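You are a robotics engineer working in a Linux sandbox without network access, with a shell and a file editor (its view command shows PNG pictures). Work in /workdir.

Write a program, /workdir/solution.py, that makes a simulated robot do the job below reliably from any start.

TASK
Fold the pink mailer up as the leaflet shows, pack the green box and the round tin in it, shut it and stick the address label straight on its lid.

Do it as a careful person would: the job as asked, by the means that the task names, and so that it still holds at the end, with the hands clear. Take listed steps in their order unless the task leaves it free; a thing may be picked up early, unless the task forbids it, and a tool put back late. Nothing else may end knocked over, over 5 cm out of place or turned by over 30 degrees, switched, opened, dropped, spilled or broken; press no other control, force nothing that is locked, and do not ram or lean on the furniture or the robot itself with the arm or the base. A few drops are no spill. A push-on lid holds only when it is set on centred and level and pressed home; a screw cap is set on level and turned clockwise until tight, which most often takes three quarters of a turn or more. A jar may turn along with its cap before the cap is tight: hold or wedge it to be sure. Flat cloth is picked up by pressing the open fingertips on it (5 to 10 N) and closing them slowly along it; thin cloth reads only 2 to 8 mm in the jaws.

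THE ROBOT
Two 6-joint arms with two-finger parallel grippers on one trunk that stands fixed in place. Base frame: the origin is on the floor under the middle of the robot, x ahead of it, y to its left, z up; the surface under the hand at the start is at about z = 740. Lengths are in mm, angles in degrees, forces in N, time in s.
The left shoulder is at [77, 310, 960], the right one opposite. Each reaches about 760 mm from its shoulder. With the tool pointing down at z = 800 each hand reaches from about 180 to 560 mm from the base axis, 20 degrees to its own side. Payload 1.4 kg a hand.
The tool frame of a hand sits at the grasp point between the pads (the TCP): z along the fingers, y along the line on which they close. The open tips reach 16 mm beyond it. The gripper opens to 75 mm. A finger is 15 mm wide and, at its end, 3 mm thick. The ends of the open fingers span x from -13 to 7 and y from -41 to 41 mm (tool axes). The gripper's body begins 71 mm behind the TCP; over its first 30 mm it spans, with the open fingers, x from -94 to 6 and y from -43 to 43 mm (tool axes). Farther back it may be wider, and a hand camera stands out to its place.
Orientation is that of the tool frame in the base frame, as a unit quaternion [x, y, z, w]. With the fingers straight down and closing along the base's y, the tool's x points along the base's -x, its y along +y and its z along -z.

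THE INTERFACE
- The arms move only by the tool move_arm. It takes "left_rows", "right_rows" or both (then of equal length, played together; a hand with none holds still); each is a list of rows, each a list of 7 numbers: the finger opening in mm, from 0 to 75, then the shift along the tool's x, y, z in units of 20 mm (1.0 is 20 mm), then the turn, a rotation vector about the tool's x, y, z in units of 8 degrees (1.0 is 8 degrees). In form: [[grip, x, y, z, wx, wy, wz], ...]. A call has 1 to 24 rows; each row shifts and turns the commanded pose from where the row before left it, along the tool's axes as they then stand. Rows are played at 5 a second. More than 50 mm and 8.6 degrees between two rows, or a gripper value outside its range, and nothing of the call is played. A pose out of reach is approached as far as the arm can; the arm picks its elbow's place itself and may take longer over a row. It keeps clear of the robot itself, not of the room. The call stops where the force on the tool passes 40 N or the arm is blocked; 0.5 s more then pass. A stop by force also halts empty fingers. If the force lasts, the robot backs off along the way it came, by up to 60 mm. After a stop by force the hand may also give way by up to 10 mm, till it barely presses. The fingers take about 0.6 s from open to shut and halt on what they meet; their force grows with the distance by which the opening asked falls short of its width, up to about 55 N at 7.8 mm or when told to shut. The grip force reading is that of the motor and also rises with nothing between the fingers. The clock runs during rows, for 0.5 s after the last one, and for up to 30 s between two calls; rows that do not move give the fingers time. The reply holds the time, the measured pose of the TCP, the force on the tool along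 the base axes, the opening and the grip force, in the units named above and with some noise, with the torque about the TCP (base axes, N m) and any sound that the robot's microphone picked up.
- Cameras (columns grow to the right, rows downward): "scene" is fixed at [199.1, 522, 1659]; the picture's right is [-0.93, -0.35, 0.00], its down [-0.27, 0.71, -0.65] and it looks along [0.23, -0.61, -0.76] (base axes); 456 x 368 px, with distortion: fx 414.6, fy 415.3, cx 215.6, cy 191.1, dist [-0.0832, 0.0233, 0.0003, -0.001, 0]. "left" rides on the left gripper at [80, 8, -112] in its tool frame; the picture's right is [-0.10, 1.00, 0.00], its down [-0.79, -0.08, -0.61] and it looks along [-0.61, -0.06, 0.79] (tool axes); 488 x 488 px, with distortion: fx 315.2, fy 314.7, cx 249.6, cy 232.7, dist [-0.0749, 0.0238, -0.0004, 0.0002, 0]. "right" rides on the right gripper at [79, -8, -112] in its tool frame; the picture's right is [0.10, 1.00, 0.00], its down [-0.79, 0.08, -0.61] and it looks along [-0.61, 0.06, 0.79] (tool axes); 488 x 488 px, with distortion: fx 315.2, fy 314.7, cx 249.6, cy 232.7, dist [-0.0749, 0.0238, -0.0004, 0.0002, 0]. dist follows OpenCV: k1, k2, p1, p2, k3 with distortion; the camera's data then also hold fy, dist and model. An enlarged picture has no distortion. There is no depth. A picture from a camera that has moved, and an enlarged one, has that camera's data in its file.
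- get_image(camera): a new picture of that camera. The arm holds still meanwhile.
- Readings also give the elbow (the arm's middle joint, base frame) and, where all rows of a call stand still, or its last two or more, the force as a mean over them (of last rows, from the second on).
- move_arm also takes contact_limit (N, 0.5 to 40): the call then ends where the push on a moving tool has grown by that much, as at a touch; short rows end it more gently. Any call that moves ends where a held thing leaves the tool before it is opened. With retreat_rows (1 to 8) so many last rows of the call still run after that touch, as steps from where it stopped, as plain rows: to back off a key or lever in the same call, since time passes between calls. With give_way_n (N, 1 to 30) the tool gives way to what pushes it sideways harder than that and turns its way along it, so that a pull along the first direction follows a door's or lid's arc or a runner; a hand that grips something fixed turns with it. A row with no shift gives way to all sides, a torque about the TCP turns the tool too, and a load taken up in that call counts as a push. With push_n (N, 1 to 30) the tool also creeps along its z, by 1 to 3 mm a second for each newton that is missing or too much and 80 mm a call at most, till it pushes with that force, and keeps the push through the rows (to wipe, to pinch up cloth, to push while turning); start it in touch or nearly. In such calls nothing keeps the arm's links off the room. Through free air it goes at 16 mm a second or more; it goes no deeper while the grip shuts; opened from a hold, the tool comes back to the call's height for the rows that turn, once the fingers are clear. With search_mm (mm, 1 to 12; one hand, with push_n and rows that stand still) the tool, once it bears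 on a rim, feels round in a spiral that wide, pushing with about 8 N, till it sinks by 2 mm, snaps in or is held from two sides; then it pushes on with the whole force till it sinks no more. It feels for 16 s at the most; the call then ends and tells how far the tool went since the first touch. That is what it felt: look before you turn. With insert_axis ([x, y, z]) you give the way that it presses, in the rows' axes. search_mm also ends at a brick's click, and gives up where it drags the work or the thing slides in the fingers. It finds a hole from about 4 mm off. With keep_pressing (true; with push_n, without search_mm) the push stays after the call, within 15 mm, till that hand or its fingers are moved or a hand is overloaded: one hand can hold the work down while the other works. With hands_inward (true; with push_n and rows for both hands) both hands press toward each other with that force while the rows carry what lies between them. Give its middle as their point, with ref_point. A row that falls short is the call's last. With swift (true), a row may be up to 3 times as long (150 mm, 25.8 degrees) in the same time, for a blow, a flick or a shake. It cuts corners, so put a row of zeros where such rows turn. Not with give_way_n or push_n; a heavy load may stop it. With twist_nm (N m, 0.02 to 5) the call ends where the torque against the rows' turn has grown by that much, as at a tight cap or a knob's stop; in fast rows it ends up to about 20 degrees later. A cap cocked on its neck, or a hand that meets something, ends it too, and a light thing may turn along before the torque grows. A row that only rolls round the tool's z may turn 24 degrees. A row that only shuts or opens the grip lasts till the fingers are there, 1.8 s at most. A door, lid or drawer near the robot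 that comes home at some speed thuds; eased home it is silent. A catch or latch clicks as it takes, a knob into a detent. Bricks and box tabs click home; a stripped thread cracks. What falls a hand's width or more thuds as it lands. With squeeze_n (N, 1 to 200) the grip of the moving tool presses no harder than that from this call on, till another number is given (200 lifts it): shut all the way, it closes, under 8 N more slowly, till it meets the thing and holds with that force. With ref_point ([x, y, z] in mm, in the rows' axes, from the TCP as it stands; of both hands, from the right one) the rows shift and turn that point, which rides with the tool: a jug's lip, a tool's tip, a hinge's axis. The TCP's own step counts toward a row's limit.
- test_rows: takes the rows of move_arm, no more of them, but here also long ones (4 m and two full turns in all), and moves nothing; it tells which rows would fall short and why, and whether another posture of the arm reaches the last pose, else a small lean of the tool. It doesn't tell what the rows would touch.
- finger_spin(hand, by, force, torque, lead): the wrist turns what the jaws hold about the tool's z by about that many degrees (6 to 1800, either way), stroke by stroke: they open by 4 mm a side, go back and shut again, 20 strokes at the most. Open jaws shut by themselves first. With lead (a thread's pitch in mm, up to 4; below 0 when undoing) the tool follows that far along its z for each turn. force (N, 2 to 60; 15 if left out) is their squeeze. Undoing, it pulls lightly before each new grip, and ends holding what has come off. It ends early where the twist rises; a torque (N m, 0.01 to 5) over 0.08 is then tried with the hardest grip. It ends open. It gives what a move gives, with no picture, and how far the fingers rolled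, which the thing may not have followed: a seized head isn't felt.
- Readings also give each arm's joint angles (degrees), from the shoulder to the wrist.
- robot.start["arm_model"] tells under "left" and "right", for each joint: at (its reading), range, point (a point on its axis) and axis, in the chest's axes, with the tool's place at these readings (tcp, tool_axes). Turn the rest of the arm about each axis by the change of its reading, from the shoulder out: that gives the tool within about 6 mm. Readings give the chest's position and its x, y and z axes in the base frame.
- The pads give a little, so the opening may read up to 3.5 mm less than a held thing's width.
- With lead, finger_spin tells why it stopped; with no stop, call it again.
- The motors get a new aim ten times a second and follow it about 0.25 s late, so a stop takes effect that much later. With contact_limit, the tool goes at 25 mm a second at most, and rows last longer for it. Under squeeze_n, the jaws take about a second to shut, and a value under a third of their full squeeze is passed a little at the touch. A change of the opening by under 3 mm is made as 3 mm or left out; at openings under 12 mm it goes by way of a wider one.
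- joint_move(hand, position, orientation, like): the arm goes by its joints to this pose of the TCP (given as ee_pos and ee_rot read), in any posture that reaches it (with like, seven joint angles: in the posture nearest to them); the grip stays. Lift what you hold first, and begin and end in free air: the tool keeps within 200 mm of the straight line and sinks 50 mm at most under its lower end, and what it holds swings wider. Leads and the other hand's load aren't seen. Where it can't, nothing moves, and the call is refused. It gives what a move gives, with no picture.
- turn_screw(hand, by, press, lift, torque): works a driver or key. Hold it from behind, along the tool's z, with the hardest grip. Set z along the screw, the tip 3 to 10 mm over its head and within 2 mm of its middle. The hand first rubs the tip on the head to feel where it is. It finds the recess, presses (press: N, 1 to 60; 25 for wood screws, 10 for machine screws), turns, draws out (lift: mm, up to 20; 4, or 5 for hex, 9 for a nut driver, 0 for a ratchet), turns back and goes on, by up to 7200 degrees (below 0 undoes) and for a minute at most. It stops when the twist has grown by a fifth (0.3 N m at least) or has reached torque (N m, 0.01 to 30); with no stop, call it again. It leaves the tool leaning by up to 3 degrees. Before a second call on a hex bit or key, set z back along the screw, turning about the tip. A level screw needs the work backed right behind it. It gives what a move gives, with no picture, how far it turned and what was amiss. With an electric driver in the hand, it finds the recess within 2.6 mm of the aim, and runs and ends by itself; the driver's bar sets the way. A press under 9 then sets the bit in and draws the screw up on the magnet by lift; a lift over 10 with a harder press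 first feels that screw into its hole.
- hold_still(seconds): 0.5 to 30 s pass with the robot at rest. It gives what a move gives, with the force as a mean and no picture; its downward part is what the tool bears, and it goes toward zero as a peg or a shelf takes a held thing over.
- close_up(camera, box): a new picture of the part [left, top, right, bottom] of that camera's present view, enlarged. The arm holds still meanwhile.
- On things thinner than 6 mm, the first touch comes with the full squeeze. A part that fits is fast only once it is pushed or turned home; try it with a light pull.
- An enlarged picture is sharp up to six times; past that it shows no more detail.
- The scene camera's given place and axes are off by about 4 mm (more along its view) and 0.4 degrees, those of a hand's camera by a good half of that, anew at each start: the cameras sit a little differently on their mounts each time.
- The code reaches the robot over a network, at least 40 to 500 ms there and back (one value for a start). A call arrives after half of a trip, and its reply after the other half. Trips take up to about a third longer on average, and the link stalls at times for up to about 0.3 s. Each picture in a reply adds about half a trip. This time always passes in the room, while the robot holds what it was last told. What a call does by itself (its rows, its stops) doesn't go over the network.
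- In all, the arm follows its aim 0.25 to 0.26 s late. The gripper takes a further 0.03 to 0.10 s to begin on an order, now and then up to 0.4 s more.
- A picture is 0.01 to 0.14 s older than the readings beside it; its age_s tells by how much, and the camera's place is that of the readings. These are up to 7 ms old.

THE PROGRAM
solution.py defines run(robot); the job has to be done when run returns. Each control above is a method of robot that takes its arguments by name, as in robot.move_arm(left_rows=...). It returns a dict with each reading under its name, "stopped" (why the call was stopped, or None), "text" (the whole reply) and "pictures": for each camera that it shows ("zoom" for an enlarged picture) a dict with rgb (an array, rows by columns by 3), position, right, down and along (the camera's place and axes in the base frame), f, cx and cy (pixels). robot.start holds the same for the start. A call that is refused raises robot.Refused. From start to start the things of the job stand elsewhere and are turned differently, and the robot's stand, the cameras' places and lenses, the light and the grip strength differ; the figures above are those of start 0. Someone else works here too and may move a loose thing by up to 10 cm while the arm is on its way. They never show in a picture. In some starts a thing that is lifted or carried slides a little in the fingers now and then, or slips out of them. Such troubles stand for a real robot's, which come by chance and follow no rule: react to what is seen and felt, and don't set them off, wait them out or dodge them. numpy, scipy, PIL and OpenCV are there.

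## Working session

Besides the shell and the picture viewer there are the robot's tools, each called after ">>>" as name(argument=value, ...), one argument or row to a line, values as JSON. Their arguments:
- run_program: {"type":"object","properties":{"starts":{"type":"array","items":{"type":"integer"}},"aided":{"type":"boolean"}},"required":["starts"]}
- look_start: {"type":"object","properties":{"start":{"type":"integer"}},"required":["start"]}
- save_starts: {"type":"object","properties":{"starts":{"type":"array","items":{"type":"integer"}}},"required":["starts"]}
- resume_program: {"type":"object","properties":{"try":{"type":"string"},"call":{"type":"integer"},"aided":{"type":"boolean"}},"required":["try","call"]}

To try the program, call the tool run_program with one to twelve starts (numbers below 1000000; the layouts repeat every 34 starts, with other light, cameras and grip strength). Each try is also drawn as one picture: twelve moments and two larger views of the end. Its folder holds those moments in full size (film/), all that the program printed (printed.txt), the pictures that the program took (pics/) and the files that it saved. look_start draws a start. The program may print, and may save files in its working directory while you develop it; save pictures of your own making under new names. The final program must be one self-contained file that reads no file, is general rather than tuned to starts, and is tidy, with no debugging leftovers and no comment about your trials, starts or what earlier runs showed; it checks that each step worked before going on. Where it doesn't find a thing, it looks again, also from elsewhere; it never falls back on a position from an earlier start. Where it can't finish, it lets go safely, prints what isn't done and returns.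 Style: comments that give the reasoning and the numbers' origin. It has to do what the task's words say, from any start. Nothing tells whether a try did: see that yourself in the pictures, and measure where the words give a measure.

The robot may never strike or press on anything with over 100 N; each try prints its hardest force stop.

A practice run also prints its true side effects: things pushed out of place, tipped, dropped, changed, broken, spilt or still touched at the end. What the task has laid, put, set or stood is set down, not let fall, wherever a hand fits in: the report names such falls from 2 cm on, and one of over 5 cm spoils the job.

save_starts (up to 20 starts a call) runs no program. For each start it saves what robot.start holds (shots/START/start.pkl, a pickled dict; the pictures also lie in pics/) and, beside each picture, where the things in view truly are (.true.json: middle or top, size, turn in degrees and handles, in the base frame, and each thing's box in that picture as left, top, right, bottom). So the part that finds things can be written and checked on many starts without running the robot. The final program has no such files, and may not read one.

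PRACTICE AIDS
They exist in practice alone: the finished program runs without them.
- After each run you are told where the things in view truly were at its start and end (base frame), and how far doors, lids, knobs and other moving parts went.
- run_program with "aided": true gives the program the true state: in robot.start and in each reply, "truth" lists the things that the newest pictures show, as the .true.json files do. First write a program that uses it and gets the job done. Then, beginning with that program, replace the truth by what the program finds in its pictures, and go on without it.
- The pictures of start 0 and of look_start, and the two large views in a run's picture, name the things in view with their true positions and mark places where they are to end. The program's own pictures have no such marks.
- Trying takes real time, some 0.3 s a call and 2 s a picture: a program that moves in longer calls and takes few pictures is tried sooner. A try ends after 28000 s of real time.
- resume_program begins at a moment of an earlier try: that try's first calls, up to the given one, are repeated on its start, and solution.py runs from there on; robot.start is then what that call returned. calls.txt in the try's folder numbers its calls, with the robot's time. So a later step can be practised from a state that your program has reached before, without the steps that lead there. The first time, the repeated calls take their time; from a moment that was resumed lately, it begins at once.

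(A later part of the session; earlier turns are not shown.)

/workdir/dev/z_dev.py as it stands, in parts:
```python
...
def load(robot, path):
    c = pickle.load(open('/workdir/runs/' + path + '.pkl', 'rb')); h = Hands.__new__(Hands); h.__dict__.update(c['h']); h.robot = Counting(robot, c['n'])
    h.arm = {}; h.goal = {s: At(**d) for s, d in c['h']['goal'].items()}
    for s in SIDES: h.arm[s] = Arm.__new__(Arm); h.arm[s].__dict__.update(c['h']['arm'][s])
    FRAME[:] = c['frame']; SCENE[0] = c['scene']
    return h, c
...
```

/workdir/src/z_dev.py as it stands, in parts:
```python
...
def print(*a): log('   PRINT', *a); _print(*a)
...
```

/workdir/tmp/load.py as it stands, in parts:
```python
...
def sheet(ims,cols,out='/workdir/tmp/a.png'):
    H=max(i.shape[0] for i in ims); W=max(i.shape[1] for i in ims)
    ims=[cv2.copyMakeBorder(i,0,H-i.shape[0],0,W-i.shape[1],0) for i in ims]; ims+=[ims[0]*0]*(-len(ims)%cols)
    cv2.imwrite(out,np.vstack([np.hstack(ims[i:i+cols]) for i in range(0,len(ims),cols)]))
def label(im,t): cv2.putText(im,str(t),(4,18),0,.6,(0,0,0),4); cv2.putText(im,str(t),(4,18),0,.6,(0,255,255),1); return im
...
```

```bash
cd /workdir && cat src/k_job.py
```

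```text
# ---------------------------------------------------------------------------- the job

def overbent(back):
    return on_lid(back, 0, press=4, bend=np.interp(back, [70, 140], [180, 340]))


def at_ease(angle):
    """The lid held at this angle with its own crease giving 20 degrees: then nothing pushes the base along."""
    return on_lid(angle - 20, 0, angle)


def back_needs(side, back):
    down, leaning = pinch(20, 3)
    holds = [on_base("back", 18)] + ([down.off(0, 0, 45), down, leaning[-1]] if back < 10 else [])
    work = [under_lid(max(back, 12), 0, 142, 14), under_lid(max(back, 12)), under_lid(max(back, 45)), on_lid(79, 0, 85)]
    return [(OTHER[side], at) for at in holds] + [(side, at) for at in work]


def overbend_needs(side, angle):
    return [(OTHER[side], on_base("lid", 14))] + [(side, at) for at in (at_ease(angle), overbent(100), overbent(140))]


def pressing_front(force):
    at = before_front(136, 0)
    return touch(at.tip - at.grip / 2 * at.R[:, 1], at.R, at.grip, -1, force * along(-65))


def front_needs(side):
    holds = [on_lid(62, 0).off(0, 0, 36), on_lid(62, 0), on_base("front", 22)]
    work = [before_front(30, 0).off(-28, 0, 0, out=out) for out in (50, 0)] + [before_front(90, 5), pressing_front(17)]
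    return [(OTHER[side], at) for at in holds] + [(side, at) for at in work]


EARS = {"back ear": 155, "front ear": 140}  # the front ears are bent somewhat already, by the front wall's overbending


def ear_needs(side, mailer):
    work = [at for ear, most in EARS.items() for at in way_behind(ear, mailer, 0)[1:] + [behind_flap(ear, mailer, most, 2)]]
    return [(OTHER[side], on_front(0, 5))] + [(side, at) for at in work]


ROLLED = {"outer": 90, "top": 82, "inner": 97, "back ear": 89, "front ear": 89, "front": 88, "back": 89}
UNDER_FLAP = under_side(11, 121, 24, 48, 56, pitch=15)


def beside_lid(back, lid, wing=0):
    """The way in from the side to the leaning lid, the front finger before a wing that stands inward."""
    astride = on_lid(back, 75 if wing > 20 else 60, lid).but(R=held(90, 45, -2)).off(-6 if wing > 20 else 8, 0, 0)
    return [astride.off(0, 80, 25), astride]


def side_needs(side, first):
    work = [UNDER_FLAP.off(0, 38, 4), UNDER_FLAP, on_side(28, 70, 0, 4), on_side(90, 0, 0, -3, 21), ROLL_UP[1], ROLL_UP[-1], ROLL_IN[3], on_roll(21, 0, 12)]
    holds = beside_lid(68, 68) + [on_lid(back, 0, press=7) for back in (80, 92)]
    holds, work = (holds, work) if first else ([], work + [before_wing(-28), before_wing(50)])
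    return [(OTHER[side], at) for at in holds + [on_front(0, 5)]] + [(side, at) for at in work]


def in_box(name, z, grip, pitch):
    """The green box goes in across the middle and is pushed back; the tin goes in before it."""
    return At((2, 0, z), held(90, pitch, 6), grip) if name == "green box" else At((-18, 0, z), held(180, pitch), grip)


def pack_needs():
    return [("left", in_box(name, z, 60, pitch)) for name, pitch in zip(LOOSE, (0, 20)) for z in (5, 100)]


def on_top(u, v, z=0.0, press=0.0, grip=26):
    return At((u, v, LID_TOP + z), held(90, 6), grip, (0, 0, -press))


def over_lid(depth, z, grip, lean=60):
    """The hand that holds the label; where the label first touches, it slides some 6 mm on."""
    return at_label(depth - 5, LID_TOP + z, grip, lean)


LID_TOP = 58.5
SHUT_FOLDS = {"lid": 91, "tuck": 89}
TUCK_PITCH = {"left": 30, "right": 15}  # the left hand only holds the tuck, and reaches farther when tipped


def label_needs():
    return [("right", over_lid(12, 3, 0)), ("right", over_lid(-24, 16, 12)), ("left", on_top(18, 0, press=8))]


def lid_needs():
    return [("right", at) for at in (SHUTTING[0][-1], SHUTTING[2][-1], SHUTTING[-1][-1])] + label_needs()


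def flap_needs():
    wings = way_behind("wing", None, 0)[1:] + [behind_flap("wing", None, 152, 3)]
    both = [(side, at) for side in SIDES for at in wings + [on_tuck(0, 0, 6, pitch=TUCK_PITCH[side])]]
    return both + [("right", on_tuck(74, 0, 6, 1))] + lid_needs()


class Job(Planner):
    TRIES = 5

    def __init__(self, robot):
        super().__init__(robot)
        self.holds = dict.fromkeys(SIDES)
        self.worked, self.locked = set(), set()  # creases bent since the last look, and those that can move no more
        self.packed, self.pressed, self.view = set(), False, None
        self.tried, self.taken_at = 0, None  # tries at this step so far; where the thing in the left hand lay

    def at(self, side, at):
        return at.into(side, self.mailer.origin, self.mailer.yaw)

    def move(self, side, way, speed=120, **options):
        """Plays a way that is given for the left hand in the mailer's axes."""
        self.go(side, [self.at(side, at) for at in way], speed, **options)

    def reach(self, side, way, speed=120, **options):
        """Like move, but from wherever the hand is."""
        self.travel(side, self.at(side, way[0]))
        self.move(side, way[1:], speed, **options)

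    def fold(self, side, name):
        return self.mailer.folds[name if name in PANELS else f"{side} {name}"]

    def expect(self, side, folds, locked=False):
        folds = {name if name in PANELS else f"{side} {name}": angle for name, angle in folds.items()}
        self.mailer = self.mailer.folded(folds)
        (self.locked if locked else self.worked).update(folds)

    def measure(self, views):
        """A crease just bent may be at any angle. So may those that a passing hand can brush, but a change
        there needs stronger evidence. The others are only measured anew, unless they are still flat."""
        gains = {name: np.inf for name, angle in self.mailer.folds.items() if angle}
        gains |= dict.fromkeys(("back", "lid", views[0].side + " wing"), 20) | dict.fromkeys(self.worked, 6)
        fixed = self.locked | ({"base", "front"} if "front" in self.holds.values() else {"base"})
        hanging = "lid" in self.holds.values() and self.mailer.folds["back"] < 82
        return recognise(views, self.mailer, 6 if hanging else 0.5, {name: gains[name] for name in PANELS if name in gains.keys() - fixed})

    def look(self, side, az=145):
        """Finds the mailer and its folds anew; if the picture does not bear them out, also from elsewhere.
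        A flap that is seen edge-on does not show, so fresh folds always get two views."""
        views = []
        for az, pitch, distance in ((az, 15, 400), (az + (45 if az < 135 else -38), 22, 420), (130, 8, 480)):
            self.face(side, self.mailer.at(20, 0, 30), az + SIGN[side] * self.mailer.yaw, pitch, distance=distance)
            views.append(self.hands.view(side))
            if len(views) > 1 or not self.worked - {"front"}:
                state = self.measure(views)
                if state.support > 0.65:
                    break
        else:
            self.worked = set(PANELS)
            state = self.measure(views)
        if state.support < 0.4:
            raise Failed("the mailer cannot be made out")
        self.mailer, self.worked, self.view = state.placed(*state.place), set(), views[-1]
        # Someone may have moved a loose thing, or the mailer may have pushed it.
        masks = colour_masks(self.view, self.table[side])
        for name in set(LOOSE) & set(self.bench.blocks):
            block = spot(self.view, masks, name)
            if block and block.misfit < 1.5 and 15 < norm(block.centre - self.bench.blocks[name].centre) < 130:
                self.bench.note(name, block)
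        return self.view

    # ------------------------------------------------------------------------ holding

    def grasp(self, side, squeeze=200):
        """Shuts the jaws, which takes its time under a limited squeeze. Gives the width of what they hold."""
        for _ in range(4):
            self.go(side, [self.hands.goal[side].but(grip=0)] * 4, squeeze_n=squeeze)
            if self.hands.reply[side + "_grip_force"] > min(squeeze / 2, 20) or self.hands.width(side) < 0.5:
                break
        return self.hands.width(side)

    def let_go(self, side):
        if self.holds[side]:
            here = self.hands.goal[side]
            wide = 62 if self.holds[side] in LOOSE else here.grip if here.grip > 20 else 36
            leaving = [here.off(0, 0, 10, out=20, grip=wide), here.off(0, 0, 15, out=80, grip=wide)]
            if self.holds[side] == "tuck":
                leaving = [here.off(*self.mailer.R @ [0, 62 * SIGN[side], 18], grip=wide)]
            self.go(side, [here.off(), here.off(grip=wide)] + leaving, squeeze_n=200)
            self.holds[side] = None

    def hold_base(self, side, at):
        self.let_go(side)
        self.reach(side, [at.off(0, 0, 25, out=50), at.off(0, 0, 14)])
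        self.holds[side] = "base"
        self.move(side, [at.off(0, 0, -1), at], 40)

    def hold_front(self, side):
        if self.holds[side] != "front":
            self.let_go(side)
            angle = min(self.fold(side, "front"), 90) - 2
            self.reach(side, [on_front(30, 0, angle).off(out=75), on_front(30, 0, angle)])
            self.holds[side] = "front"
            self.move(side, [on_front(20, 0, angle), on_front(0, 0, angle), on_front(0, 5), on_front(0, 5)], squeeze_n=200)
            self.expect(side, {"front": 88})
            if not 0.8 < self.hands.width(side) < 5:
                raise Failed("the front wall is not in the jaws")

    def hold_lid(self, side):
        """Takes the lid from the side, and draws it to 80 degrees."""
        self.let_go(side)
        back = min(self.fold(side, "back"), 84)
        self.reach(side, beside_lid(back, back + self.fold(side, "lid"), self.fold(side, "wing")))
        self.holds[side] = "lid"
        self.move(side, [on_lid(back / 2 + 40, 30).but(R=held(90, 45, -8))] + [on_lid(80, 0)] * 2, squeeze_n=200)
        if not 0.8 < self.hands.width(side) < 5:
            raise Failed("the lid is not in the jaws")

    def hold_tuck(self, side):
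        if self.holds[side] != "tuck":
            self.let_go(side)
            holding = on_tuck(0, 0, 6, pitch=TUCK_PITCH[side])
            astride = At((self.mailer.spot("tuck", 251, 26) - self.mailer.origin) @ self.mailer.R, holding.R, 40)
            self.reach(side, [astride.off(0, 62, 14), astride])
            self.holds[side] = "tuck"
            self.move(side, [astride.but(grip=0)] * 3 + [holding], squeeze_n=200)
            self.expect(side, {"lid": 90 - self.fold(side, "back"), "tuck": 0})
            if not 0.8 < self.hands.width(side) < 5:
                raise Failed("the tuck flap is not in the jaws")

    def stand_by(self, side):
        """Takes a hand out of the other one's way."""
        self.let_go(side)
        if SIGN[side] * (self.hands.goal[side].tip - self.mailer.origin) @ self.mailer.R[:, 1] < 190:
            self.face(side, self.mailer.at(0, SIGN[side] * 160, 0), 120, 15)

    # ------------------------------------------------------------------------ making room

    def find(self, name):
        """Looks at a thing from near by, and all round the bench if it is not where it was seen last."""
        side, last = "right" if name == "label" else "left", self.bench.blocks.get(name)
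        targets = [(vec(x, SIGN[side] * y, TABLE), 170) for x, y in ((470, 260), (600, 200), (330, 300), (560, 380), (450, 100), (380, 450))]
        targets = ([(last.centre, 170), (last.centre, 100)] if last else []) + targets
        for _ in range(12):
            if not targets:
                break
            target, az = targets.pop(0)
            self.face(side, target, az, 12, distance=330)
            view = self.hands.view(side)
            block = spot(view, colour_masks(view, self.table[side]), name)
            if block and (block.misfit < 1.5 and block.range < 520 or last and norm(block.centre - last.centre) < 130):
                self.bench.note(name, block)
                if norm(block.centre - target) < 40:
                    return block
                targets.insert(0, (block.centre, az))
        raise Failed(f"the {name} is nowhere to be seen")

    def slide(self, name, room):
        if any(self.holds.values()):
            self.recover()
        self.stand_by("right")
        block = self.find(name)
        at, shift = self.best_slide(name, room)
        self.travel("left", at.off(0, 0, 40))
        self.go("left", [at.off(0, 0, 10)])
        self.go("left", [at.off(), at], 40)
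        # The soft arm trails by about a centimetre under the thing's friction.
        shift = shift + 8 * unit(shift)
        self.go("left", [at.but(tip=at.tip + shift)], 70)
        here = self.hands.pose("left")[0]
        self.go("left", [at.but(tip=here).off(0, 0, 8), at.but(tip=here).off(0, 0, 50)])
        block.centre[:2] = here[:2]
        self.look("left")
        return self.find(name)

    def choose(self, options, first=None, favourite=None, folds=None):
        """Of several ways to do a piece of work, {hand: needs}, the best one and the place for it. `first`
        tells what each needs where the mailer is now, `folds` how it will be folded by then.
        Loose things in the way are slid aside, unless a hand has the lid."""
        def best(skip):
            now, self.mailer = self.mailer, self.mailer.folded(folds or {})
            plans = [(side, *self.best_place(needs, skip)) for side, needs in options.items()]
            cost, side, place = min([(cost + self.cost_here(first[side] if first else [], skip) + 20 * (favourite == OTHER[side]), side, place)
                                     for side, place, cost in plans])
            room, self.mailer = self.room(place, options[side]), now
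            return cost, side, place, room

        for _ in range(3):
            cost, side, place, _ = best(())
            if cost < 40 or "lid" in self.holds.values():
                break
            freed, _, _, room = best(LOOSE)
            if freed > cost - 25:
                break
            self.slide(min((name for name in LOOSE if name in self.bench.blocks), key=lambda name: self.bench.blocks[name].gap(room)), room)
        return side, place

    def drag(self, side, hold, place):
        """Drags the mailer with the fingertips pressed on it. They slip by about a seventh of the way."""
        self.stand_by(OTHER[side])
        self.hold_base(side, hold)
        start, goal = self.at(side, hold), hold.into(side, *level(place))
        pull = 2 * unit(goal.tip - start.tip)
        self.go(side, [start.but(push=start.push + pull)])
        self.haul(side, goal.but(push=goal.push + pull), 60, 5)
        self.mailer = self.mailer.placed(*(0.85 * place + 0.15 * self.mailer.place))
        self.let_go(side)
        self.look(side)

    def lay_out(self):
        """Gives the hand that is to lift the lid. If neither can where the blank lies, it is dragged."""
        for _ in range(4):
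            options = {side: back_needs(side, self.fold(side, "back")) for side in SIDES}
            cost, side = min((self.cost_here(needs), side) for side, needs in options.items())
            if cost < 45:
< truncated lines 306-545 >
... self.fold(side, "lid")):
                self.clear_wing(side)
            elif again:
                break
            self.look(side, 160)
        self.reach(side, ROLL_UP, 80)
        self.holds[side], self.hands.heard = "wall", ""
        # A hand that stays well off its way has caught on something, and going on would only crumple the wall.
        latched, leaving = False, [at.off() for at in ROLL_UP[-2::-1]]
        if not self.astray(side):
            # The back ear goes into the wall only with the back wall upright; the first wall then keeps it so.
            if first:
                self.move(holder, [on_lid(92, 0, press=7)], 50)
            self.move(side, ROLL_IN[:4], 50)
            leaving = [ROLL_IN[1], ROLL_IN[0].off(0, 0, 50)]
        if not self.astray(side):
            self.move(side, ROLL_IN[4:] + [on_roll(16, 0)] * 2, squeeze_n=50)
            latched, leaving = self.hands.width(side) < 12 and self.seat_tabs(side), [on_roll(21, 26), on_roll(90, 26).off(-6, 0, 0)]
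        self.move(side, leaving, squeeze_n=200)
        self.holds[side] = None
        if latched:
            self.expect(side, ROLLED, locked=True)
        else:
            self.expect(side, {"outer": 50, "top": 50, "inner": 35, "wing": self.fold(side, "wing")})
        self.let_go(holder)
        self.look(side, 160)

    def seat_tabs(self, side):
        """A light grip slides down both walls, which are 9.4 mm thick together, and takes the inner
        one's tabs home. Tells whether they clicked."""
        for grip in (8.0, 7.2, 8.8):
            self.move(side, [on_roll(18, 22), on_roll(28, 22)], squeeze_n=200)
            self.move(side, [on_roll(28, opening) for opening in (17, 13, grip, grip)])
            for at in (on_roll(21, grip, 13), on_roll(21, grip, 22), on_roll(16, 14, 5)):
                if "click" not in self.hands.heard:
                    self.move(side, [at] * 2, 30)
            if "click" in self.hands.heard:
                return True
        return False

    # ------------------------------------------------------------------------ packing and shutting

    def bring(self, needs):
        """Takes the made-up mailer to where the work can be done, unless it stands there."""
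        place, cost = self.best_place(needs)
        if self.fold("right", "lid") < 25 and norm(place - self.mailer.place) > 1:
            self.carry("right", needs)
        elif self.fold("right", "lid") > 80 and self.cost_here(needs) > cost + 60:
            self.drag("left", on_top(0, 0, press=10), place)
        self.stand_by("right")

    def inside(self, name):
        """Looks whether a thing lies in the mailer: a third of its top must show over the base.
        The tin's bright lid mirrors the pink walls, so it is told by brightness."""
        view = self.look("left", 100)
        pixels = view.project(grid(np.arange(-46, 47, 2), np.arange(-70, 59, 2), [20]) @ self.mailer.R.T + self.mailer.origin)
        green = pick(colour_masks(view, self.table["left"])["green box"][0], pixels) > 0
        light = pick(view.rgb[..., 1], pixels)
        shown = green if name == "green box" else light > 1.4 * np.median(light[~green])
        return 4 * shown.sum() > np.prod(THINGS[name][0][:2]) / 3

    def gone(self, block):
        """A last look before the fingers go down: does bare table show where the thing was?"""
        view = self.hands.view("left")
        top = block.centre + (grid([-0.3, 0, 0.3], [-0.25, 0, 0.25], [0.5]) * block.size) @ rz(block.yaw).T
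        return pick(colour_masks(view, self.table["left"])["bare"], view.project(top)).mean() > 0.3

    def pick_up(self, name):
        """Gives the pitch with which the hand holds the thing."""
        block = self.find(name)
        for _ in range(2):
            if self.best_grip(name)[2] > 45:
                block = self.slide(name, self.outline(self.mailer.place))
        grip, pitch, _ = self.best_grip(name)
        self.travel("left", grip.off(0, 0, 70))
        if self.gone(block):
            raise Failed(f"the {name} has been moved")
        self.go("left", [grip.off(0, 0, 26), grip], 80)
        self.holds["left"] = name
        if not 36 < self.grasp("left", 15) < 47:
            raise Failed(f"the {name} is not in the jaws")
        self.taken_at = grip.but(grip=0)
        self.go("left", [self.taken_at.off(0, 0, 70)])
        self.load["left"] = balls((np.outer([-0.5, 0, 0.5], rz(block.yaw)[:, 0]) * (block.size[0] - block.size[1]) + 5 * UP) @ grip.R + TIP * UP, 24)
        del self.bench.blocks[name]
        return pitch

    def put_in(self, name, pitch):
        self.travel("left", self.at("left", in_box(name, 100, 0, pitch)))
        if self.hands.width("left") < 36:
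            raise Failed(f"the {name} slipped out")
        self.move("left", [in_box(name, 30, 0, pitch), in_box(name, 7, 0, pitch)], 80)
        self.load["left"], self.taken_at = np.zeros((0, 4)), None
        self.move("left", [in_box(name, 7, 56, pitch)] * 3 + [in_box(name, 32, 56, pitch)], squeeze_n=200)
        if name == "green box":
            stick = At((-28, 0, 10), held(90), 0)
            self.move("left", [in_box(name, 32, 0, pitch), stick.off(0, 0, 22), stick])
            self.move("left", [At((3, 0, 10), held(90, 0, 8), 0, (1.5, 0, 0))], 60)
            self.move("left", [stick.off(18, 0, 2), stick.off(18, 0, 90)])
        else:
            self.move("left", [in_box(name, 100, 56, pitch)])
        self.holds["left"] = None

    def pack(self, name):
        self.bring(pack_needs())
        if not self.inside(name):
            self.put_in(name, self.pick_up(name))
            if not self.inside(name):
                raise Failed(f"the {name} does not show in the mailer")
        self.packed.add(name)

    def fold_wing(self, side):
        holder = OTHER[side]
        if self.holds[holder] != "tuck":
            if max(self.fold(each, "wing") for each in SIDES) < 60:
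                self.bring(flap_needs())
            self.stand_by(side)
            self.look(holder)
            self.hold_tuck(holder)
        self.look(side)
        self.sweep(side, "wing", 152, 3, 4)
        self.look(side)

    def bend_tuck(self):
        self.stand_by("left")
        self.hold_tuck("right")
        self.move("right", [on_tuck(tuck, 0, 6, min(tuck / 16, 1)) for tuck in (8, 16, 30, 45, 60, 74)], 60)
        self.hands.wait(4)
        self.move("right", [on_tuck(60, 0, 3, 0.5), on_tuck(45, 0), on_tuck(45, 30), on_tuck(45, 30).off(out=40)], 80)
        self.holds["right"] = None
        self.expect("right", {"tuck": 43})
        self.look("right", 110)

    def shut(self):
        if self.tried:
            self.bring(lid_needs())
            self.look("right", 110)
        self.stand_by("left")
        lid, tuck = self.fold("right", "lid") + self.fold("right", "back") - 90, self.fold("right", "tuck")
        self.reach("right", [over_ridge(lid, tuck, 5, 60).off(0, 0, 30), over_ridge(lid, tuck, 2, 60).off(0, 0, 4)], 80)
        self.holds["right"] = "ridge"
        for way in SHUTTING:
            self.move("right", way, 40)
        self.hands.wait(3)
        self.move("right", [SHUTTING[-1][-1].off(0, 0, z) for z in (0, 25, 70)], 60)
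        self.holds["right"] = None
        self.expect("right", SHUT_FOLDS)
        self.look("right", 110)

    def lay_label(self):
        self.bring(label_needs())
        self.stand_by("left")
        label = self.find("label")

        def at_feeder(depth, z, grip, lean):
            return at_label(depth, z, grip, lean).into("right", label.centre, label.yaw)

        # The flatter the hand lies the less it bends the label, but the nearer its wrist comes to the stand.
        lean = min((60, 52, 45, 40), key=lambda lean: self.strain("right", at_feeder(-22, 2, 30, lean), ("label", "feeder")) - lean / 2)
        self.travel("right", at_feeder(-24, 25, 30, lean))
        self.go("right", [at_feeder(-22, 2, 30, lean), at_feeder(12, 2, 30, lean)], 60)
        self.go("right", [at_feeder(12, 3, grip, lean) for grip in (15, 0, 0)], squeeze_n=200)
        self.go("right", [at_feeder(8, 25, 0, lean), at_feeder(-5, 70, 0, lean)], 50)
        self.reach("right", [over_lid(12, 85, 0), over_lid(25, 50, 0)], 50)
        self.peek("held")
        self.move("right", [over_lid(24, 38, 0)], 50)
        self.move("right", [over_lid(17, 22, 0), over_lid(13, 8, 0), over_lid(12, 3, 0)], 40)
        # The glue holds on to the lower finger, so the other hand keeps the label down while that one leaves.
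        other = self.hands.spheres("right")

        def cost(at):
            at, arm = self.at("left", at), self.hands.arm["left"]
            return self.strain("left", at) + shortfall(sphere_gap(arm_at(arm.real(arm.solve(at.tip, at.R)), at.grip), other), 35) ** 2 / 4

        press = min((on_top(14, 0, press=8).but(R=held(*pose)) for pose in grid([90, 110], [6, 25, 35], [0, -10])), key=cost)
        self.reach("left", [press.off(0, 50, 80), press.off(0, 0, 25)])
        self.move("left", [press.off(), press], 40)
        self.move("right", [over_lid(15, 8, 12)] * 3, 40)
        self.move("right", [over_lid(4, 9, 12), over_lid(-8, 10, 12), over_lid(-24, 16, 12)], 30)
        self.move("left", [press.off(), press.off(0, 0, 30), press.off(0, 90, 90)])
        self.move("right", [over_lid(-30, 45, 12, 55)])
        self.stand_by("right")
        self.look("left", 100)

    def label_on_lid(self):
        """Where the last look shows the label on the lid, as (u, v, skew); None if it does not."""
        spots = grid(np.arange(-50, 51, 2), np.arange(-74, 75, 2), [LID_TOP])
        pixels = self.view.project(spots @ self.mailer.R.T + self.mailer.origin)
        white = (pick(~self.view.pink & ~self.view.dark, pixels) > 0).astype(np.uint8).reshape(51, -1)
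        white = cv2.morphologyEx(white, cv2.MORPH_OPEN, np.ones((5, 5))).ravel() > 0
        if 4 * white.sum() > 2400:  # half of the label
            middle, _, skew = cv2.minAreaRect(spots[white, :2].astype(np.float32))
            return vec(*middle, wrap(skew, 90))

    def press_label(self):
        """Dabs the label down all over with both fingertips; rubbing would drag the light box along."""
        self.stand_by("right")
        u, v, _ = self.label_on_lid()
        self.travel("left", self.at("left", on_top(u, v, 40, grip=40)))
        dabs = grid([0, 20, -20], [0, 8, 16, -8, -16])
        self.move("left", [on_top(u + du, v + dv, z, press, 40) for dv, du in dabs for z, press in ((7, 0), (0, 0), (0, 4), (0, 4), (0, 0), (7, 0))], 80)
        self.move("left", [on_top(u, v, 70)])
        self.look("left", 100)
        self.pressed = self.label_on_lid() is not None

    # ------------------------------------------------------------------------ all of it

    def look_round(self):
        """Calibrates the arms, and maps the bench with the blank and the things on it."""
        views = self.learn_arms()
        self.table = {side: table_colour([view for view in views if view.side == side]) for side in SIDES}
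        for side in SIDES:
            for x, y, az, pitch in ((560, 250, 165, 22), (430, 330, 180, 5)):
                self.face(side, vec(x, SIGN[side] * y, TABLE), az, pitch, distance=400)
                views.append(self.hands.view(side))
        masks = [colour_masks(view, self.table[view.side]) for view in views]
        things = {}
        for name in THINGS:
            found = [block for block in (spot(view, mask, name) for view, mask in zip(views, masks)) if block]
            if found:
                things[name] = min(found, key=lambda block: block.misfit + block.range / 300)
        self.bench = survey(views, masks, self.mailer, things)

    def insist(self, what, creases, done, attempt, *args):
        """Tries a step until the pictures show it done."""
        for self.tried in range(self.TRIES):
            if done():
                return
            try:
                attempt(*args)
            except Failed as why:
                print(f"{what}: {why}")
                self.worked.update(creases)
                self.recover()
            seen = "".join(f", {name} at {self.mailer.folds[name]:.0f} degrees" for name in creases)
            print(f"{self.hands.reply['t']:.0f} s, {what}: {'done' if done() else 'not yet'}{seen}")
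        if not done():
            raise Failed(f"{self.TRIES} tries were not enough")

    def release(self):
        """Sets down what is carried, and lets go: first with the hand that works, then with the one that holds."""
        if self.taken_at and self.hands.width("left") > 30:
            with suppress(Failed):
                self.travel("left", self.taken_at.off(0, 0, 70))
                self.go("left", [self.taken_at], 60)
        self.taken_at = None
        for side in sorted(SIDES, key=lambda side: self.holds[side] in ("base", "front", "lid", "tuck")):
            with suppress(Failed):
                self.let_go(side)
            self.holds[side], self.load[side] = None, np.zeros((0, 4))

    def recover(self):
        self.release()
        self.stand_by("right")
        self.look("left")

    def steps(self):
        """The leaflet's steps: each with the creases it works on, the test for it, and the work."""
        fold = self.fold
        yield "raising the back wall", ["back", "lid"], lambda: fold("left", "back") > 55, self.raise_back
        # A front wall that leans out by over 7 degrees keeps its ear from going into the side wall.
        yield "raising the front wall", ["front"], lambda: fold("left", "front") > (83.5 if self.tried < 2 else 78), self.raise_front
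        for side in SIDES:
            ears = [f"{side} {ear}" for ear in EARS]
            yield f"folding the {side} ears in", ears, lambda: min(fold(side, ear) for ear in EARS) >= 70, self.fold_ears, side
        for side in SIDES[::-1]:
            wall = [f"{side} {name}" for name in ("outer", "top", "inner")]
            yield f"bending the {side} flap", wall, lambda: fold(side, "outer") > 24 and fold(side, "top") + fold(side, "inner") > 12, self.bend_side, side
            yield f"rolling the {side} wall", wall, lambda: f"{side} inner" in self.locked, self.roll_side, side
        for name in LOOSE:
            yield f"packing the {name}", [], lambda: name in self.packed, self.pack, name
        for side in SIDES[::-1]:
            yield f"folding the {side} wing in", [f"{side} wing"], lambda: fold(side, "wing") > 82, self.fold_wing, side
            self.expect(side, {"wing": fold(side, "wing")}, locked=True)
        yield "bending the tuck flap", ["lid", "tuck"], lambda: fold("right", "tuck") > 35, self.bend_tuck
        yield "shutting the lid", ["lid", "tuck"], lambda: fold("right", "back") + fold("right", "lid") > 174, self.shut
        self.expect("left", SHUT_FOLDS, locked=True)
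        yield "laying the label on", [], lambda: self.label_on_lid() is not None, self.lay_label
        yield "pressing the label down", [], lambda: self.pressed, self.press_label
```

```bash
cd /workdir && cat src/h_ways.py
```

```text
# ---------------------------------------------------------------------------- the hands' ways
# All are given for the left hand in the mailer's axes; the right hand does the mirror image.
# A crease keeps only a little over half of the angle it was bent to, so each is bent well past
# where it is to stay, and held there some seconds.

def along(angle):
    """The direction this far up from the u axis."""
    return vec(cosd(angle), 0, sind(angle))


def aside(angle):
    """The direction this far up from the v axis."""
    return vec(0, cosd(angle), sind(angle))


def touch(point, R, grip, finger, push=(0, 0, 0)):
    """One fingertip at the point: finger 1 is the rear or outer one, -1 the other."""
    arm = finger * grip / 2 * R[:, 1]
    return At(point - arm, R, grip, push, cross(arm, push))


BACK_CREASE, FRONT_CREASE, LID_CREASE = vec(54, 0, 1.4), vec(-54, 0, 1.4), vec(54, 0, 59.4)
WALL, LID = 58.0, 104.0  # height of the walls, length of the lid


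def on_base(wall, press=0.0):
    """Holds the base down, clear of the other hand that raises this wall. While the lid swings over
    the base, the hand stands on the side flap instead."""
    u, v, az, pitch, grip = {"back": (2, 50, 90, 15, 50), "front": (22, 58, 90, 42, 38), "lid": (-15, 174, 180, 10, 36)}[wall]
    return At((u, v, 6 - press / 8), held(az, pitch), grip, (0, 0, -press))


def pinch(press, tilt=0.0):
    """Lifts the lid of the flat blank by a good 10 degrees, which is as far as friction can be trusted.
    One fingertip presses the base, the other squeezes against the back ear's cut edge, and the hand
    leans over the first. The ear bends up too, so the hand is skewed by 11 degrees to bite with the
    finger's outer corner, which the rising edge cannot slip under.
    Gives the hand's place with open jaws, and the leaning way."""
    edge, across, hold = vec(107.5, 99, CARD / 2), rz(11)[:, 0], -press * UP  # the hand flexes 2 mm beyond it
    inner, upright = edge + UP * CARD / 2 - 70 * across, ry(1.5 + tilt) @ held(101, 3)
    way = []
    for angle, grip in zip(np.linspace(3, 19, 6), (62, 59, 59, 56, 56, 56)):
        span = BACK_CREASE + ry(-angle) @ (edge - BACK_CREASE) - inner
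        Q = ry(-1 - atand(span[2], span[0]))
        jaws = Q @ across * (span @ Q @ across) / 2
        way.append(At(inner + jaws - 2 * UP, Q @ upright, grip, hold, cross(-jaws, hold) + cross(span, 2 * along(90 + angle))))
    return At(inner + 37.5 * across - 5 * UP, upright, 75, hold, cross(-20 * across, hold)), way


def under_lid(back, force=1.0, v=62.0, under=1.4):
    """The lower finger under the lid from the side, with `force` times what it takes to hold the back
    wall at this angle. It reaches past the wing, whose crease is too weak to bear the load. As the lid
    rises the hand rolls, until its jaws stand astride the lid. The lid's own crease gives some 10 degrees."""
    lid = back + force * np.interp(back, [12, 45], [0, 10])
    slant, dip = (np.interp(lid, [12, 40, 65, 85], values) for values in ([-20, 10, 35, 45], [38, 28, 12, 0]))
    point = BACK_CREASE + WALL * along(back) + 64 * along(lid) + under * along(lid - 90) + [0, v, 0]
    return touch(point, ry(-lid) @ rz(-slant) @ held(180, 0, dip - 90), np.interp(lid, [35, 85], [60, 45]), 1,
                 force * np.interp(back, [12, 80], [1, 2.2]) * along(lid + 90))


def on_lid(back, grip, lid=None, press=0.0, bend=0.0):
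    """Astride the lid's middle, the back wall and the lid at these angles to the table. The hand presses
    down the wall and bends its foot (N mm); it does both at the lid's crease, which so stays straight."""
    lid, crease = back if lid is None else lid, BACK_CREASE + WALL * along(back) + [0, 20, 0]
    tip, push = crease + 62 * along(lid) + [0, 42, 0], bend / WALL * along(back + 90) - press * along(back)
    return At(tip, held(90, 45, lid - 90), grip, push, cross(crease - tip, push))


def before_front(angle, force, gap=0.0):
    """The front finger's pad under the front wall's edge, and from 90 degrees on its tip on the wall."""
    depth, lean, pitch, grip = (np.interp(angle, [30, 55, 90, 135], values) for values in
                                ([29, 18, 15, 15], [-40, -14, 2, 10], [20, 35, 35, 35], [75, 50, 36, 36]))
    face, way, finger = along(90 - angle), along(-lean), along(90 - lean)
    point = FRONT_CREASE + [0, 35, 0] + 57.5 * along(180 - angle) - 1.4 * face - gap * way
    point -= depth * (finger if angle < 90 + lean else along(180 - angle))
    way = way + np.clip((face @ finger) / (face @ way), -0.8, 0.8) * finger  # friction carries the rest
    return touch(point, held(90, pitch, -lean), grip, -1, force * way / (way @ face))


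def on_front(grip, press=0.0, angle=88):
    """Astride the upright front wall, near its top."""
    return At(FRONT_CREASE + [0, 45, 0] + 36 * along(180 - angle), held(90, 42, 90 - angle), grip, (0, 0, -press))


def behind_flap(flap, mailer, angle, force=0.0, gap=0.0, reach=38):
    """The shut fingers behind an ear or the wing, `reach` from its crease, to sweep it inward."""
    if flap == "wing":
        root, face, R = LID_CREASE + [0, 77, 55], along(180), held(90, 60)
    else:
        lean, back = np.interp(angle, [0, 70], [5, 0]), flap == "back ear"
        wall = mailer.folds["back"] if back else 180 - mailer.folds["front"]
        root = (BACK_CREASE + 10 * along(wall) if back else FRONT_CREASE + 14 * along(wall)) + [0, 85, 0]
        face, R = along(wall + (90 if back else -90)), held(110, 50, lean) if back else held(90, 32, lean)
    out, way = face * sind(angle) + aside(0) * cosd(angle), face * cosd(angle) - aside(0) * sind(angle)
    tip = root + reach * out - (gap + np.interp(angle, [0, 45], [3.9, 6.4])) * way
    return At((*tip[:2], max(tip[2], 12)), R, 0, force * way * [1, 1, 0])  # the finger's corner is 5 mm lower


def way_behind(flap, mailer, angle):
    """The way in along the flap's back; an ear's leads down past the side flap."""
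    beyond = behind_flap(flap, mailer, angle - 8, gap=11, reach=73)
    return [beyond.off(0, 0, z) for z in ((15, 5) if flap == "wing" else (65, 22))] + [behind_flap(flap, mailer, angle - 8, gap=11)]


def before_wing(back, force=0.0, lid=90, wing=0):
    """The shut fingers come from above before the wing of the raised lid, and push it this far back."""
    return At((50 + 108 * cosd(lid) / sind(lid) - 49 * sind(wing) + back, 77 + 39 * cosd(wing), 108), held(90, 25), 0, (force, 0, 0))


SIDE_CREASE = vec(0, 88.3, 1.4)


def outer_finger(v, z, lean, grip, push=(0, 0), u=-26, pitch=17, finger=1):
    """For the side wall the hand comes from the front and leans outward; push is inward and upward."""
    return touch(vec(u, v, z), held(180, pitch, -lean), grip, finger, (0, -push[0], push[1]))


def under_side(outer, reach, depth, lean, grip, force=0.0, **where):
    """The outer finger's pad under the side flap, `reach` from its crease, the tip `depth` further in."""
    point = SIDE_CREASE + reach * aside(outer) + 1.4 * aside(outer - 90) - depth * aside(max(outer, 90 - lean))
    return outer_finger(*point[1:], lean, grip, force * vec(sind(outer), cosd(outer)), **where)


def on_side(outer, top, grip, force=0.0, pitch=19):
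    """Astride the side flap at the strip that becomes the wall's top."""
    tip = SIDE_CREASE + WALL * aside(outer) + 2.8 * aside(outer + top) - [28, 0, 0]
    return At(tip, held(180, pitch, outer + top - 90), grip, force * aside(outer - 90))


# The outer finger stands the outer wall up while the inner one bends the flap over into the box;
# then the jaws close on both walls, and the inner wall's tabs go home in the base's slots.
ROLL_UP = [outer_finger(178, 120, 35, 10, finger=-1), outer_finger(180, 92, 42, 20, finger=-1),
           outer_finger(160, 66, 46, 40, finger=-1), outer_finger(153, 28, 46, 50),
           under_side(44, WALL, 15, 46, 50, 1), under_side(60, WALL, 12, 46, 50, 2),
           under_side(75, WALL, 11, 44, 50, 2.5, pitch=20), under_side(90, WALL, 10, 38, 48, 3, u=-20, pitch=22)]
ROLL_IN = [outer_finger(90, z, lean, grip, push, u=-20, pitch=22) for z, lean, grip, push in (
    (45, 20, 44, (2, -2)), (36, 8, 44, (1, -2)), (26, 0, 37, (0, -1.5)), (14, 0, 32, (0, 0)), (14, 0, 20, (0, 0)), (15, 0, 10, (0, 0)))]


def on_roll(z, grip, press=0.0):
    return At((-17, 85, z), held(180, 21), grip, (0, 0, -press))


def on_tuck(tuck, grip, press=0.0, share=0.0, pitch=15):
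    """Astride the tuck flap of the upright lid. With share 1 the hand bends the tuck's crease with
    250 N mm, and leans on the lid so that the lid's own crease stays as it is."""
    lid = 90 + 6 * share
    ridge = LID_CREASE + [0, 26, 0] + LID * along(lid)
    tip, push = ridge + 35 * along(lid + tuck), -press * along(lid) - share * along(lid + 90)
    return At(tip, held(90, pitch, lid + tuck - 90), grip, push, cross(ridge - tip, push) - [0, 250 * share, 0])


def over_ridge(lid, tuck, lean, grip, on_tuck=0.0, on_lid=0.0, squeezed=0.0, reach=36):
    """The jaws over the ridge between lid and tuck, the front fingertip on the tuck. It gives both
    creases these torques (N mm), until the jaws' squeeze takes the tuck's over (squeezed = 1)."""
    bearing = 90 + lid + tuck
    point = LID_CREASE + [0, 26, 0] + LID * along(90 + lid) + reach * along(bearing) + 1.4 * along(bearing - 90)
    across = on_tuck / reach
    lengthwise = (on_lid - across * (reach + LID * cosd(tuck))) / (LID * sind(max(tuck, 20)))
    at = touch(point, held(90, 15, lean), grip, -1, (1 - squeezed) * (across * along(bearing + 90) + lengthwise * along(bearing)))
    return at.but(push=at.push - UP * squeezed * on_lid / max(54 - at.tip[0], 40))


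def atop_lid(lid, lean, grip, force):
    """The rear fingertip on the lid, 72 mm from its crease."""
    point = LID_CREASE + [0, 26, 0] + 72 * along(90 + lid) + 1.4 * along(lid)
    return touch(point, held(90, 15, lean), grip, 1, force * along(180 + lid))


# The tuck must point back at the lid by 115 degrees or so to pass inside the front wall.
SHUTTING = [[over_ridge(6, 50, 0, 60, 60, 110), over_ridge(12, 62, 0, 60, 150, 200), over_ridge(18, 76, 0, 60, 230, 230),
             over_ridge(25, 95, -2, 52, 250, 250)],
            [over_ridge(28, 112, -2, 42, 220, 250, 0.5, 32)] + [over_ridge(34, 118, 2, 34, 220, 230, 1, 32)] * 2,
            [over_ridge(lid, tuck, lean, 34, 250, 200, 1, 32) for lid, tuck, lean in ((48, 118, 16), (60, 118, 28), (71, 116, 36))],
            [atop_lid(72, 25, 48, 3.5), atop_lid(74, 5, 60, 4), atop_lid(80, -4, 60, 4)], [atop_lid(90, -6, 60, 7)]]


def at_label(depth, z, grip, lean=60):
    """In the label's axes: the fingertips this far in from its near edge, the hand laid back."""
    return At((depth - 40, 0, z), held(90, 0, lean), grip)
```

```bash
cd /workdir && cat tmp/load.py; python3 - <<'E'
exec(open('tmp/load.py').read())
import glob
from PIL import Image
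fs=sorted(glob.glob('runs/110_start413/pics/*.png'))
fs=[f for f in fs if int(f.split('/')[-1].split('_')[0])>=376]
print(fs)
ims=[label(np.array(Image.open(f).convert('RGB')),f.split('/')[-1]) for f in fs]
sheet(ims[:12],4,'tmp/s1.png')
sheet(ims[12:],4,'tmp/s2.png')
E
```

```text
import glob,pickle,time,json,sys
for _f in sorted(glob.glob('/workdir/src/[a-y]_*.py')): exec(compile(open(_f).read(),_f,'exec'))
np.set_printoptions(precision=2,suppress=True,linewidth=220)
def truth0(n):
    T={}
    for cc in ['scene','left','right']:
        for t in json.load(open(f'/workdir/shots/{n%34}/pics/000_{cc}.true.json'))['things']: T[t['name']]=t
    return T
def draw(view,m,size=None):
    im=view.rgb[...,::-1].copy(); S=2; im=cv2.resize(im,None,fx=S,fy=S,interpolation=cv2.INTER_CUBIC)
    for p in view.contour()[0]: 
        x,y=np.round((p+.5)*S-.5).astype(int)
        if 0<=y<im.shape[0] and 0<=x<im.shape[1]: im[y,x]=(0,255,255)
    if m is not None:
        P,W,_=m.edges(view.eye); k=view.sees(P)
        for p,kk in zip(view.project(P),k): cv2.circle(im,np.round((p+.5)*S-.5).astype(int).tolist(),2,(0,160,0) if kk else (255,0,0),-1)
    return im if size is None else cv2.resize(im,(size,size*im.shape[0]//im.shape[1]),interpolation=cv2.INTER_AREA)
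def sheet(ims,cols,out='/workdir/tmp/a.png'):
    H=max(i.shape[0] for i in ims); W=max(i.shape[1] for i in ims)
    ims=[cv2.copyMakeBorder(i,0,H-i.shape[0],0,W-i.shape[1],0) for i in ims]; ims+=[ims[0]*0]*(-len(ims)%cols)
    cv2.imwrite(out,np.vstack([np.hstack(ims[i:i+cols]) for i in range(0,len(ims),cols)]))
def label(im,t): cv2.putText(im,str(t),(4,18),0,.6,(0,0,0),4); cv2.putText(im,str(t),(4,18),0,.6,(0,255,255),1); return im
def unslim(d):
    if d['rgb'].ndim<3: d=dict(d,rgb=cv2.imdecode(d['rgb'],1))
    v=View(dict(rgb=d['rgb'],position=d['eye'],right=d['R'][:,0],down=d['R'][:,1],along=d['R'][:,2],f=d['focal'][0],fy=d['focal'][1],cx=d['middle'][0],cy=d['middle'][1],dist=d['dist']),d['robot'])
    for k in ('side','joints','mount'):
        if k in d: setattr(v,k,d[k])
    return v
def dataset(r):
    D=pickle.load(open(f'/workdir/runs/{r}/data.pkl','rb')); n=int(r.split('start')[1]); T=truth0(n); t=T['pink mailer']
    a=vec(*t['centre'][:2],t['yaw']+90); b=D['place']; G={}
    for k,v in T.items():
        if "centre" not in v: continue
        G[k]=vec(*(rz(b[2]-a[2])[:2,:2]@(vec(*v['centre'][:2])-a[:2])+b[:2]),v['centre'][2],v.get('yaw',0)+b[2]-a[2])
    return D,Mailer((0,0,TABLE),np.eye(3)).placed(*b),G
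['runs/110_start413/pics/376_right.png', 'runs/110_start413/pics/378_right.png', 'runs/110_start413/pics/382_right.png', 'runs/110_start413/pics/387_left.png', 'runs/110_start413/pics/390_left.png', 'runs/110_start413/pics/398_left.png', 'runs/110_start413/pics/400_left.png', 'runs/110_start413/pics/407_right.png', 'runs/110_start413/pics/409_right.png', 'runs/110_start413/pics/422_right.png', 'runs/110_start413/pics/424_right.png', 'runs/110_start413/pics/428_right.png', 'runs/110_start413/pics/439_right.png', 'runs/110_start413/pics/441_right.png', 'runs/110_start413/pics/444_right.png', 'runs/110_start413/pics/456_right.png', 'runs/110_start413/pics/458_right.png', 'runs/110_start413/pics/461_right.png', 'runs/110_start413/pics/473_right.png', 'runs/110_start413/pics/475_right.png', 'runs/110_start413/pics/478_right.png', 'runs/110_start413/pics/493_right.png', 'runs/110_start413/pics/495_right.png']
```

View /workdir/runs/110_start413/film/10_709s.png

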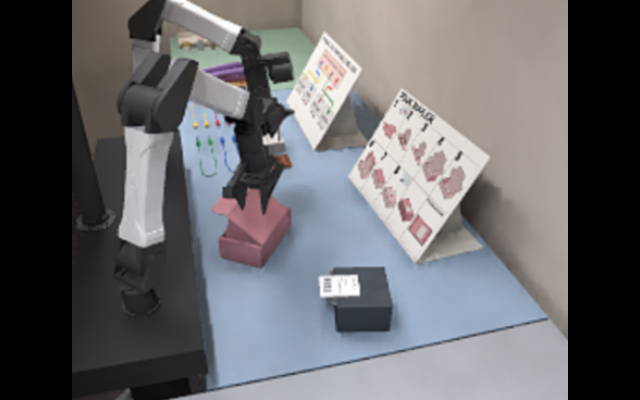

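```bash
cd /workdir && python3 - <<'E'
exec(open('tmp/load.py').read())
import glob
fs=sorted(glob.glob('runs/110_start413/pics/*.png'))
fs=[f for f in fs if int(f.split('/')[-1].split('_')[0])>=398]
ims=[label(cv2.resize(cv2.imread(f),(400,400)),f.split('/')[-1]) for f in fs]
sheet(ims[:12],4,'tmp/s1.png')
E
grep -n "" runs/110_start413/calls.txt | sed -n 335,380p | cut -c1-100; ls runs/110_start413/pics | head -30
```

```text
335:335 558.6 s move_arm
336:336 560.4 s move_arm
337:337 562.2 s move_arm
338:338 562.3 s get_image
339:339 564.8 s move_arm
340:340 566.0 s move_arm
341:341 567.8 s move_arm
342:342 569.2 s move_arm
343:343 569.3 s get_image
344:344 571.1 s move_arm
345:345 571.2 s get_image
346:346 572.9 s move_arm
347:347 573.7 s move_arm
348:348 574.9 s move_arm
349:349 577.9 s move_arm
350:350 582.5 s hold_still
351:351 585.3 s move_arm
352:352 587.7 s move_arm
353:353 587.7 s get_image
354:354 589.6 s move_arm
355:355 589.6 s get_image
356:356 591.1 s move_arm
357:357 594.7 s move_arm
358:358 599.3 s hold_still
359:359 602.1 s move_arm
360:360 603.5 s move_arm
361:361 603.5 s get_image
362:362 605.6 s move_arm
363:363 605.6 s get_image
364:364 608.7 s move_arm
365:365 609.7 s move_arm
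366:366 612.9 s move_arm
367:367 614.8 s move_arm
368:368 615.8 s move_arm
369:369 618.2 s move_arm
370:370 620.2 s move_arm
371:371 621.2 s move_arm
372:372 624.7 s hold_still
373:373 627.3 s move_arm
374:374 628.7 s move_arm
375:375 629.5 s joint_move
376:376 629.6 s get_image
377:377 631.6 s move_arm
378:378 631.7 s get_image
379:379 637.5 s move_arm
380:380 638.9 s move_arm
000_left.json
000_left.png
000_right.json
000_right.png
000_scene.json
000_scene.png
006_left.json
006_left.png
007_right.json
007_right.png
010_left.json
010_left.png
013_left.json
013_left.png
015_left.json
015_left.png
017_left.json
017_left.png
020_left.json
020_left.png
022_left.json
022_left.png
024_left.json
024_left.png
026_left.json
026_left.png
029_left.json
029_left.png
032_right.json
032_right.png
```

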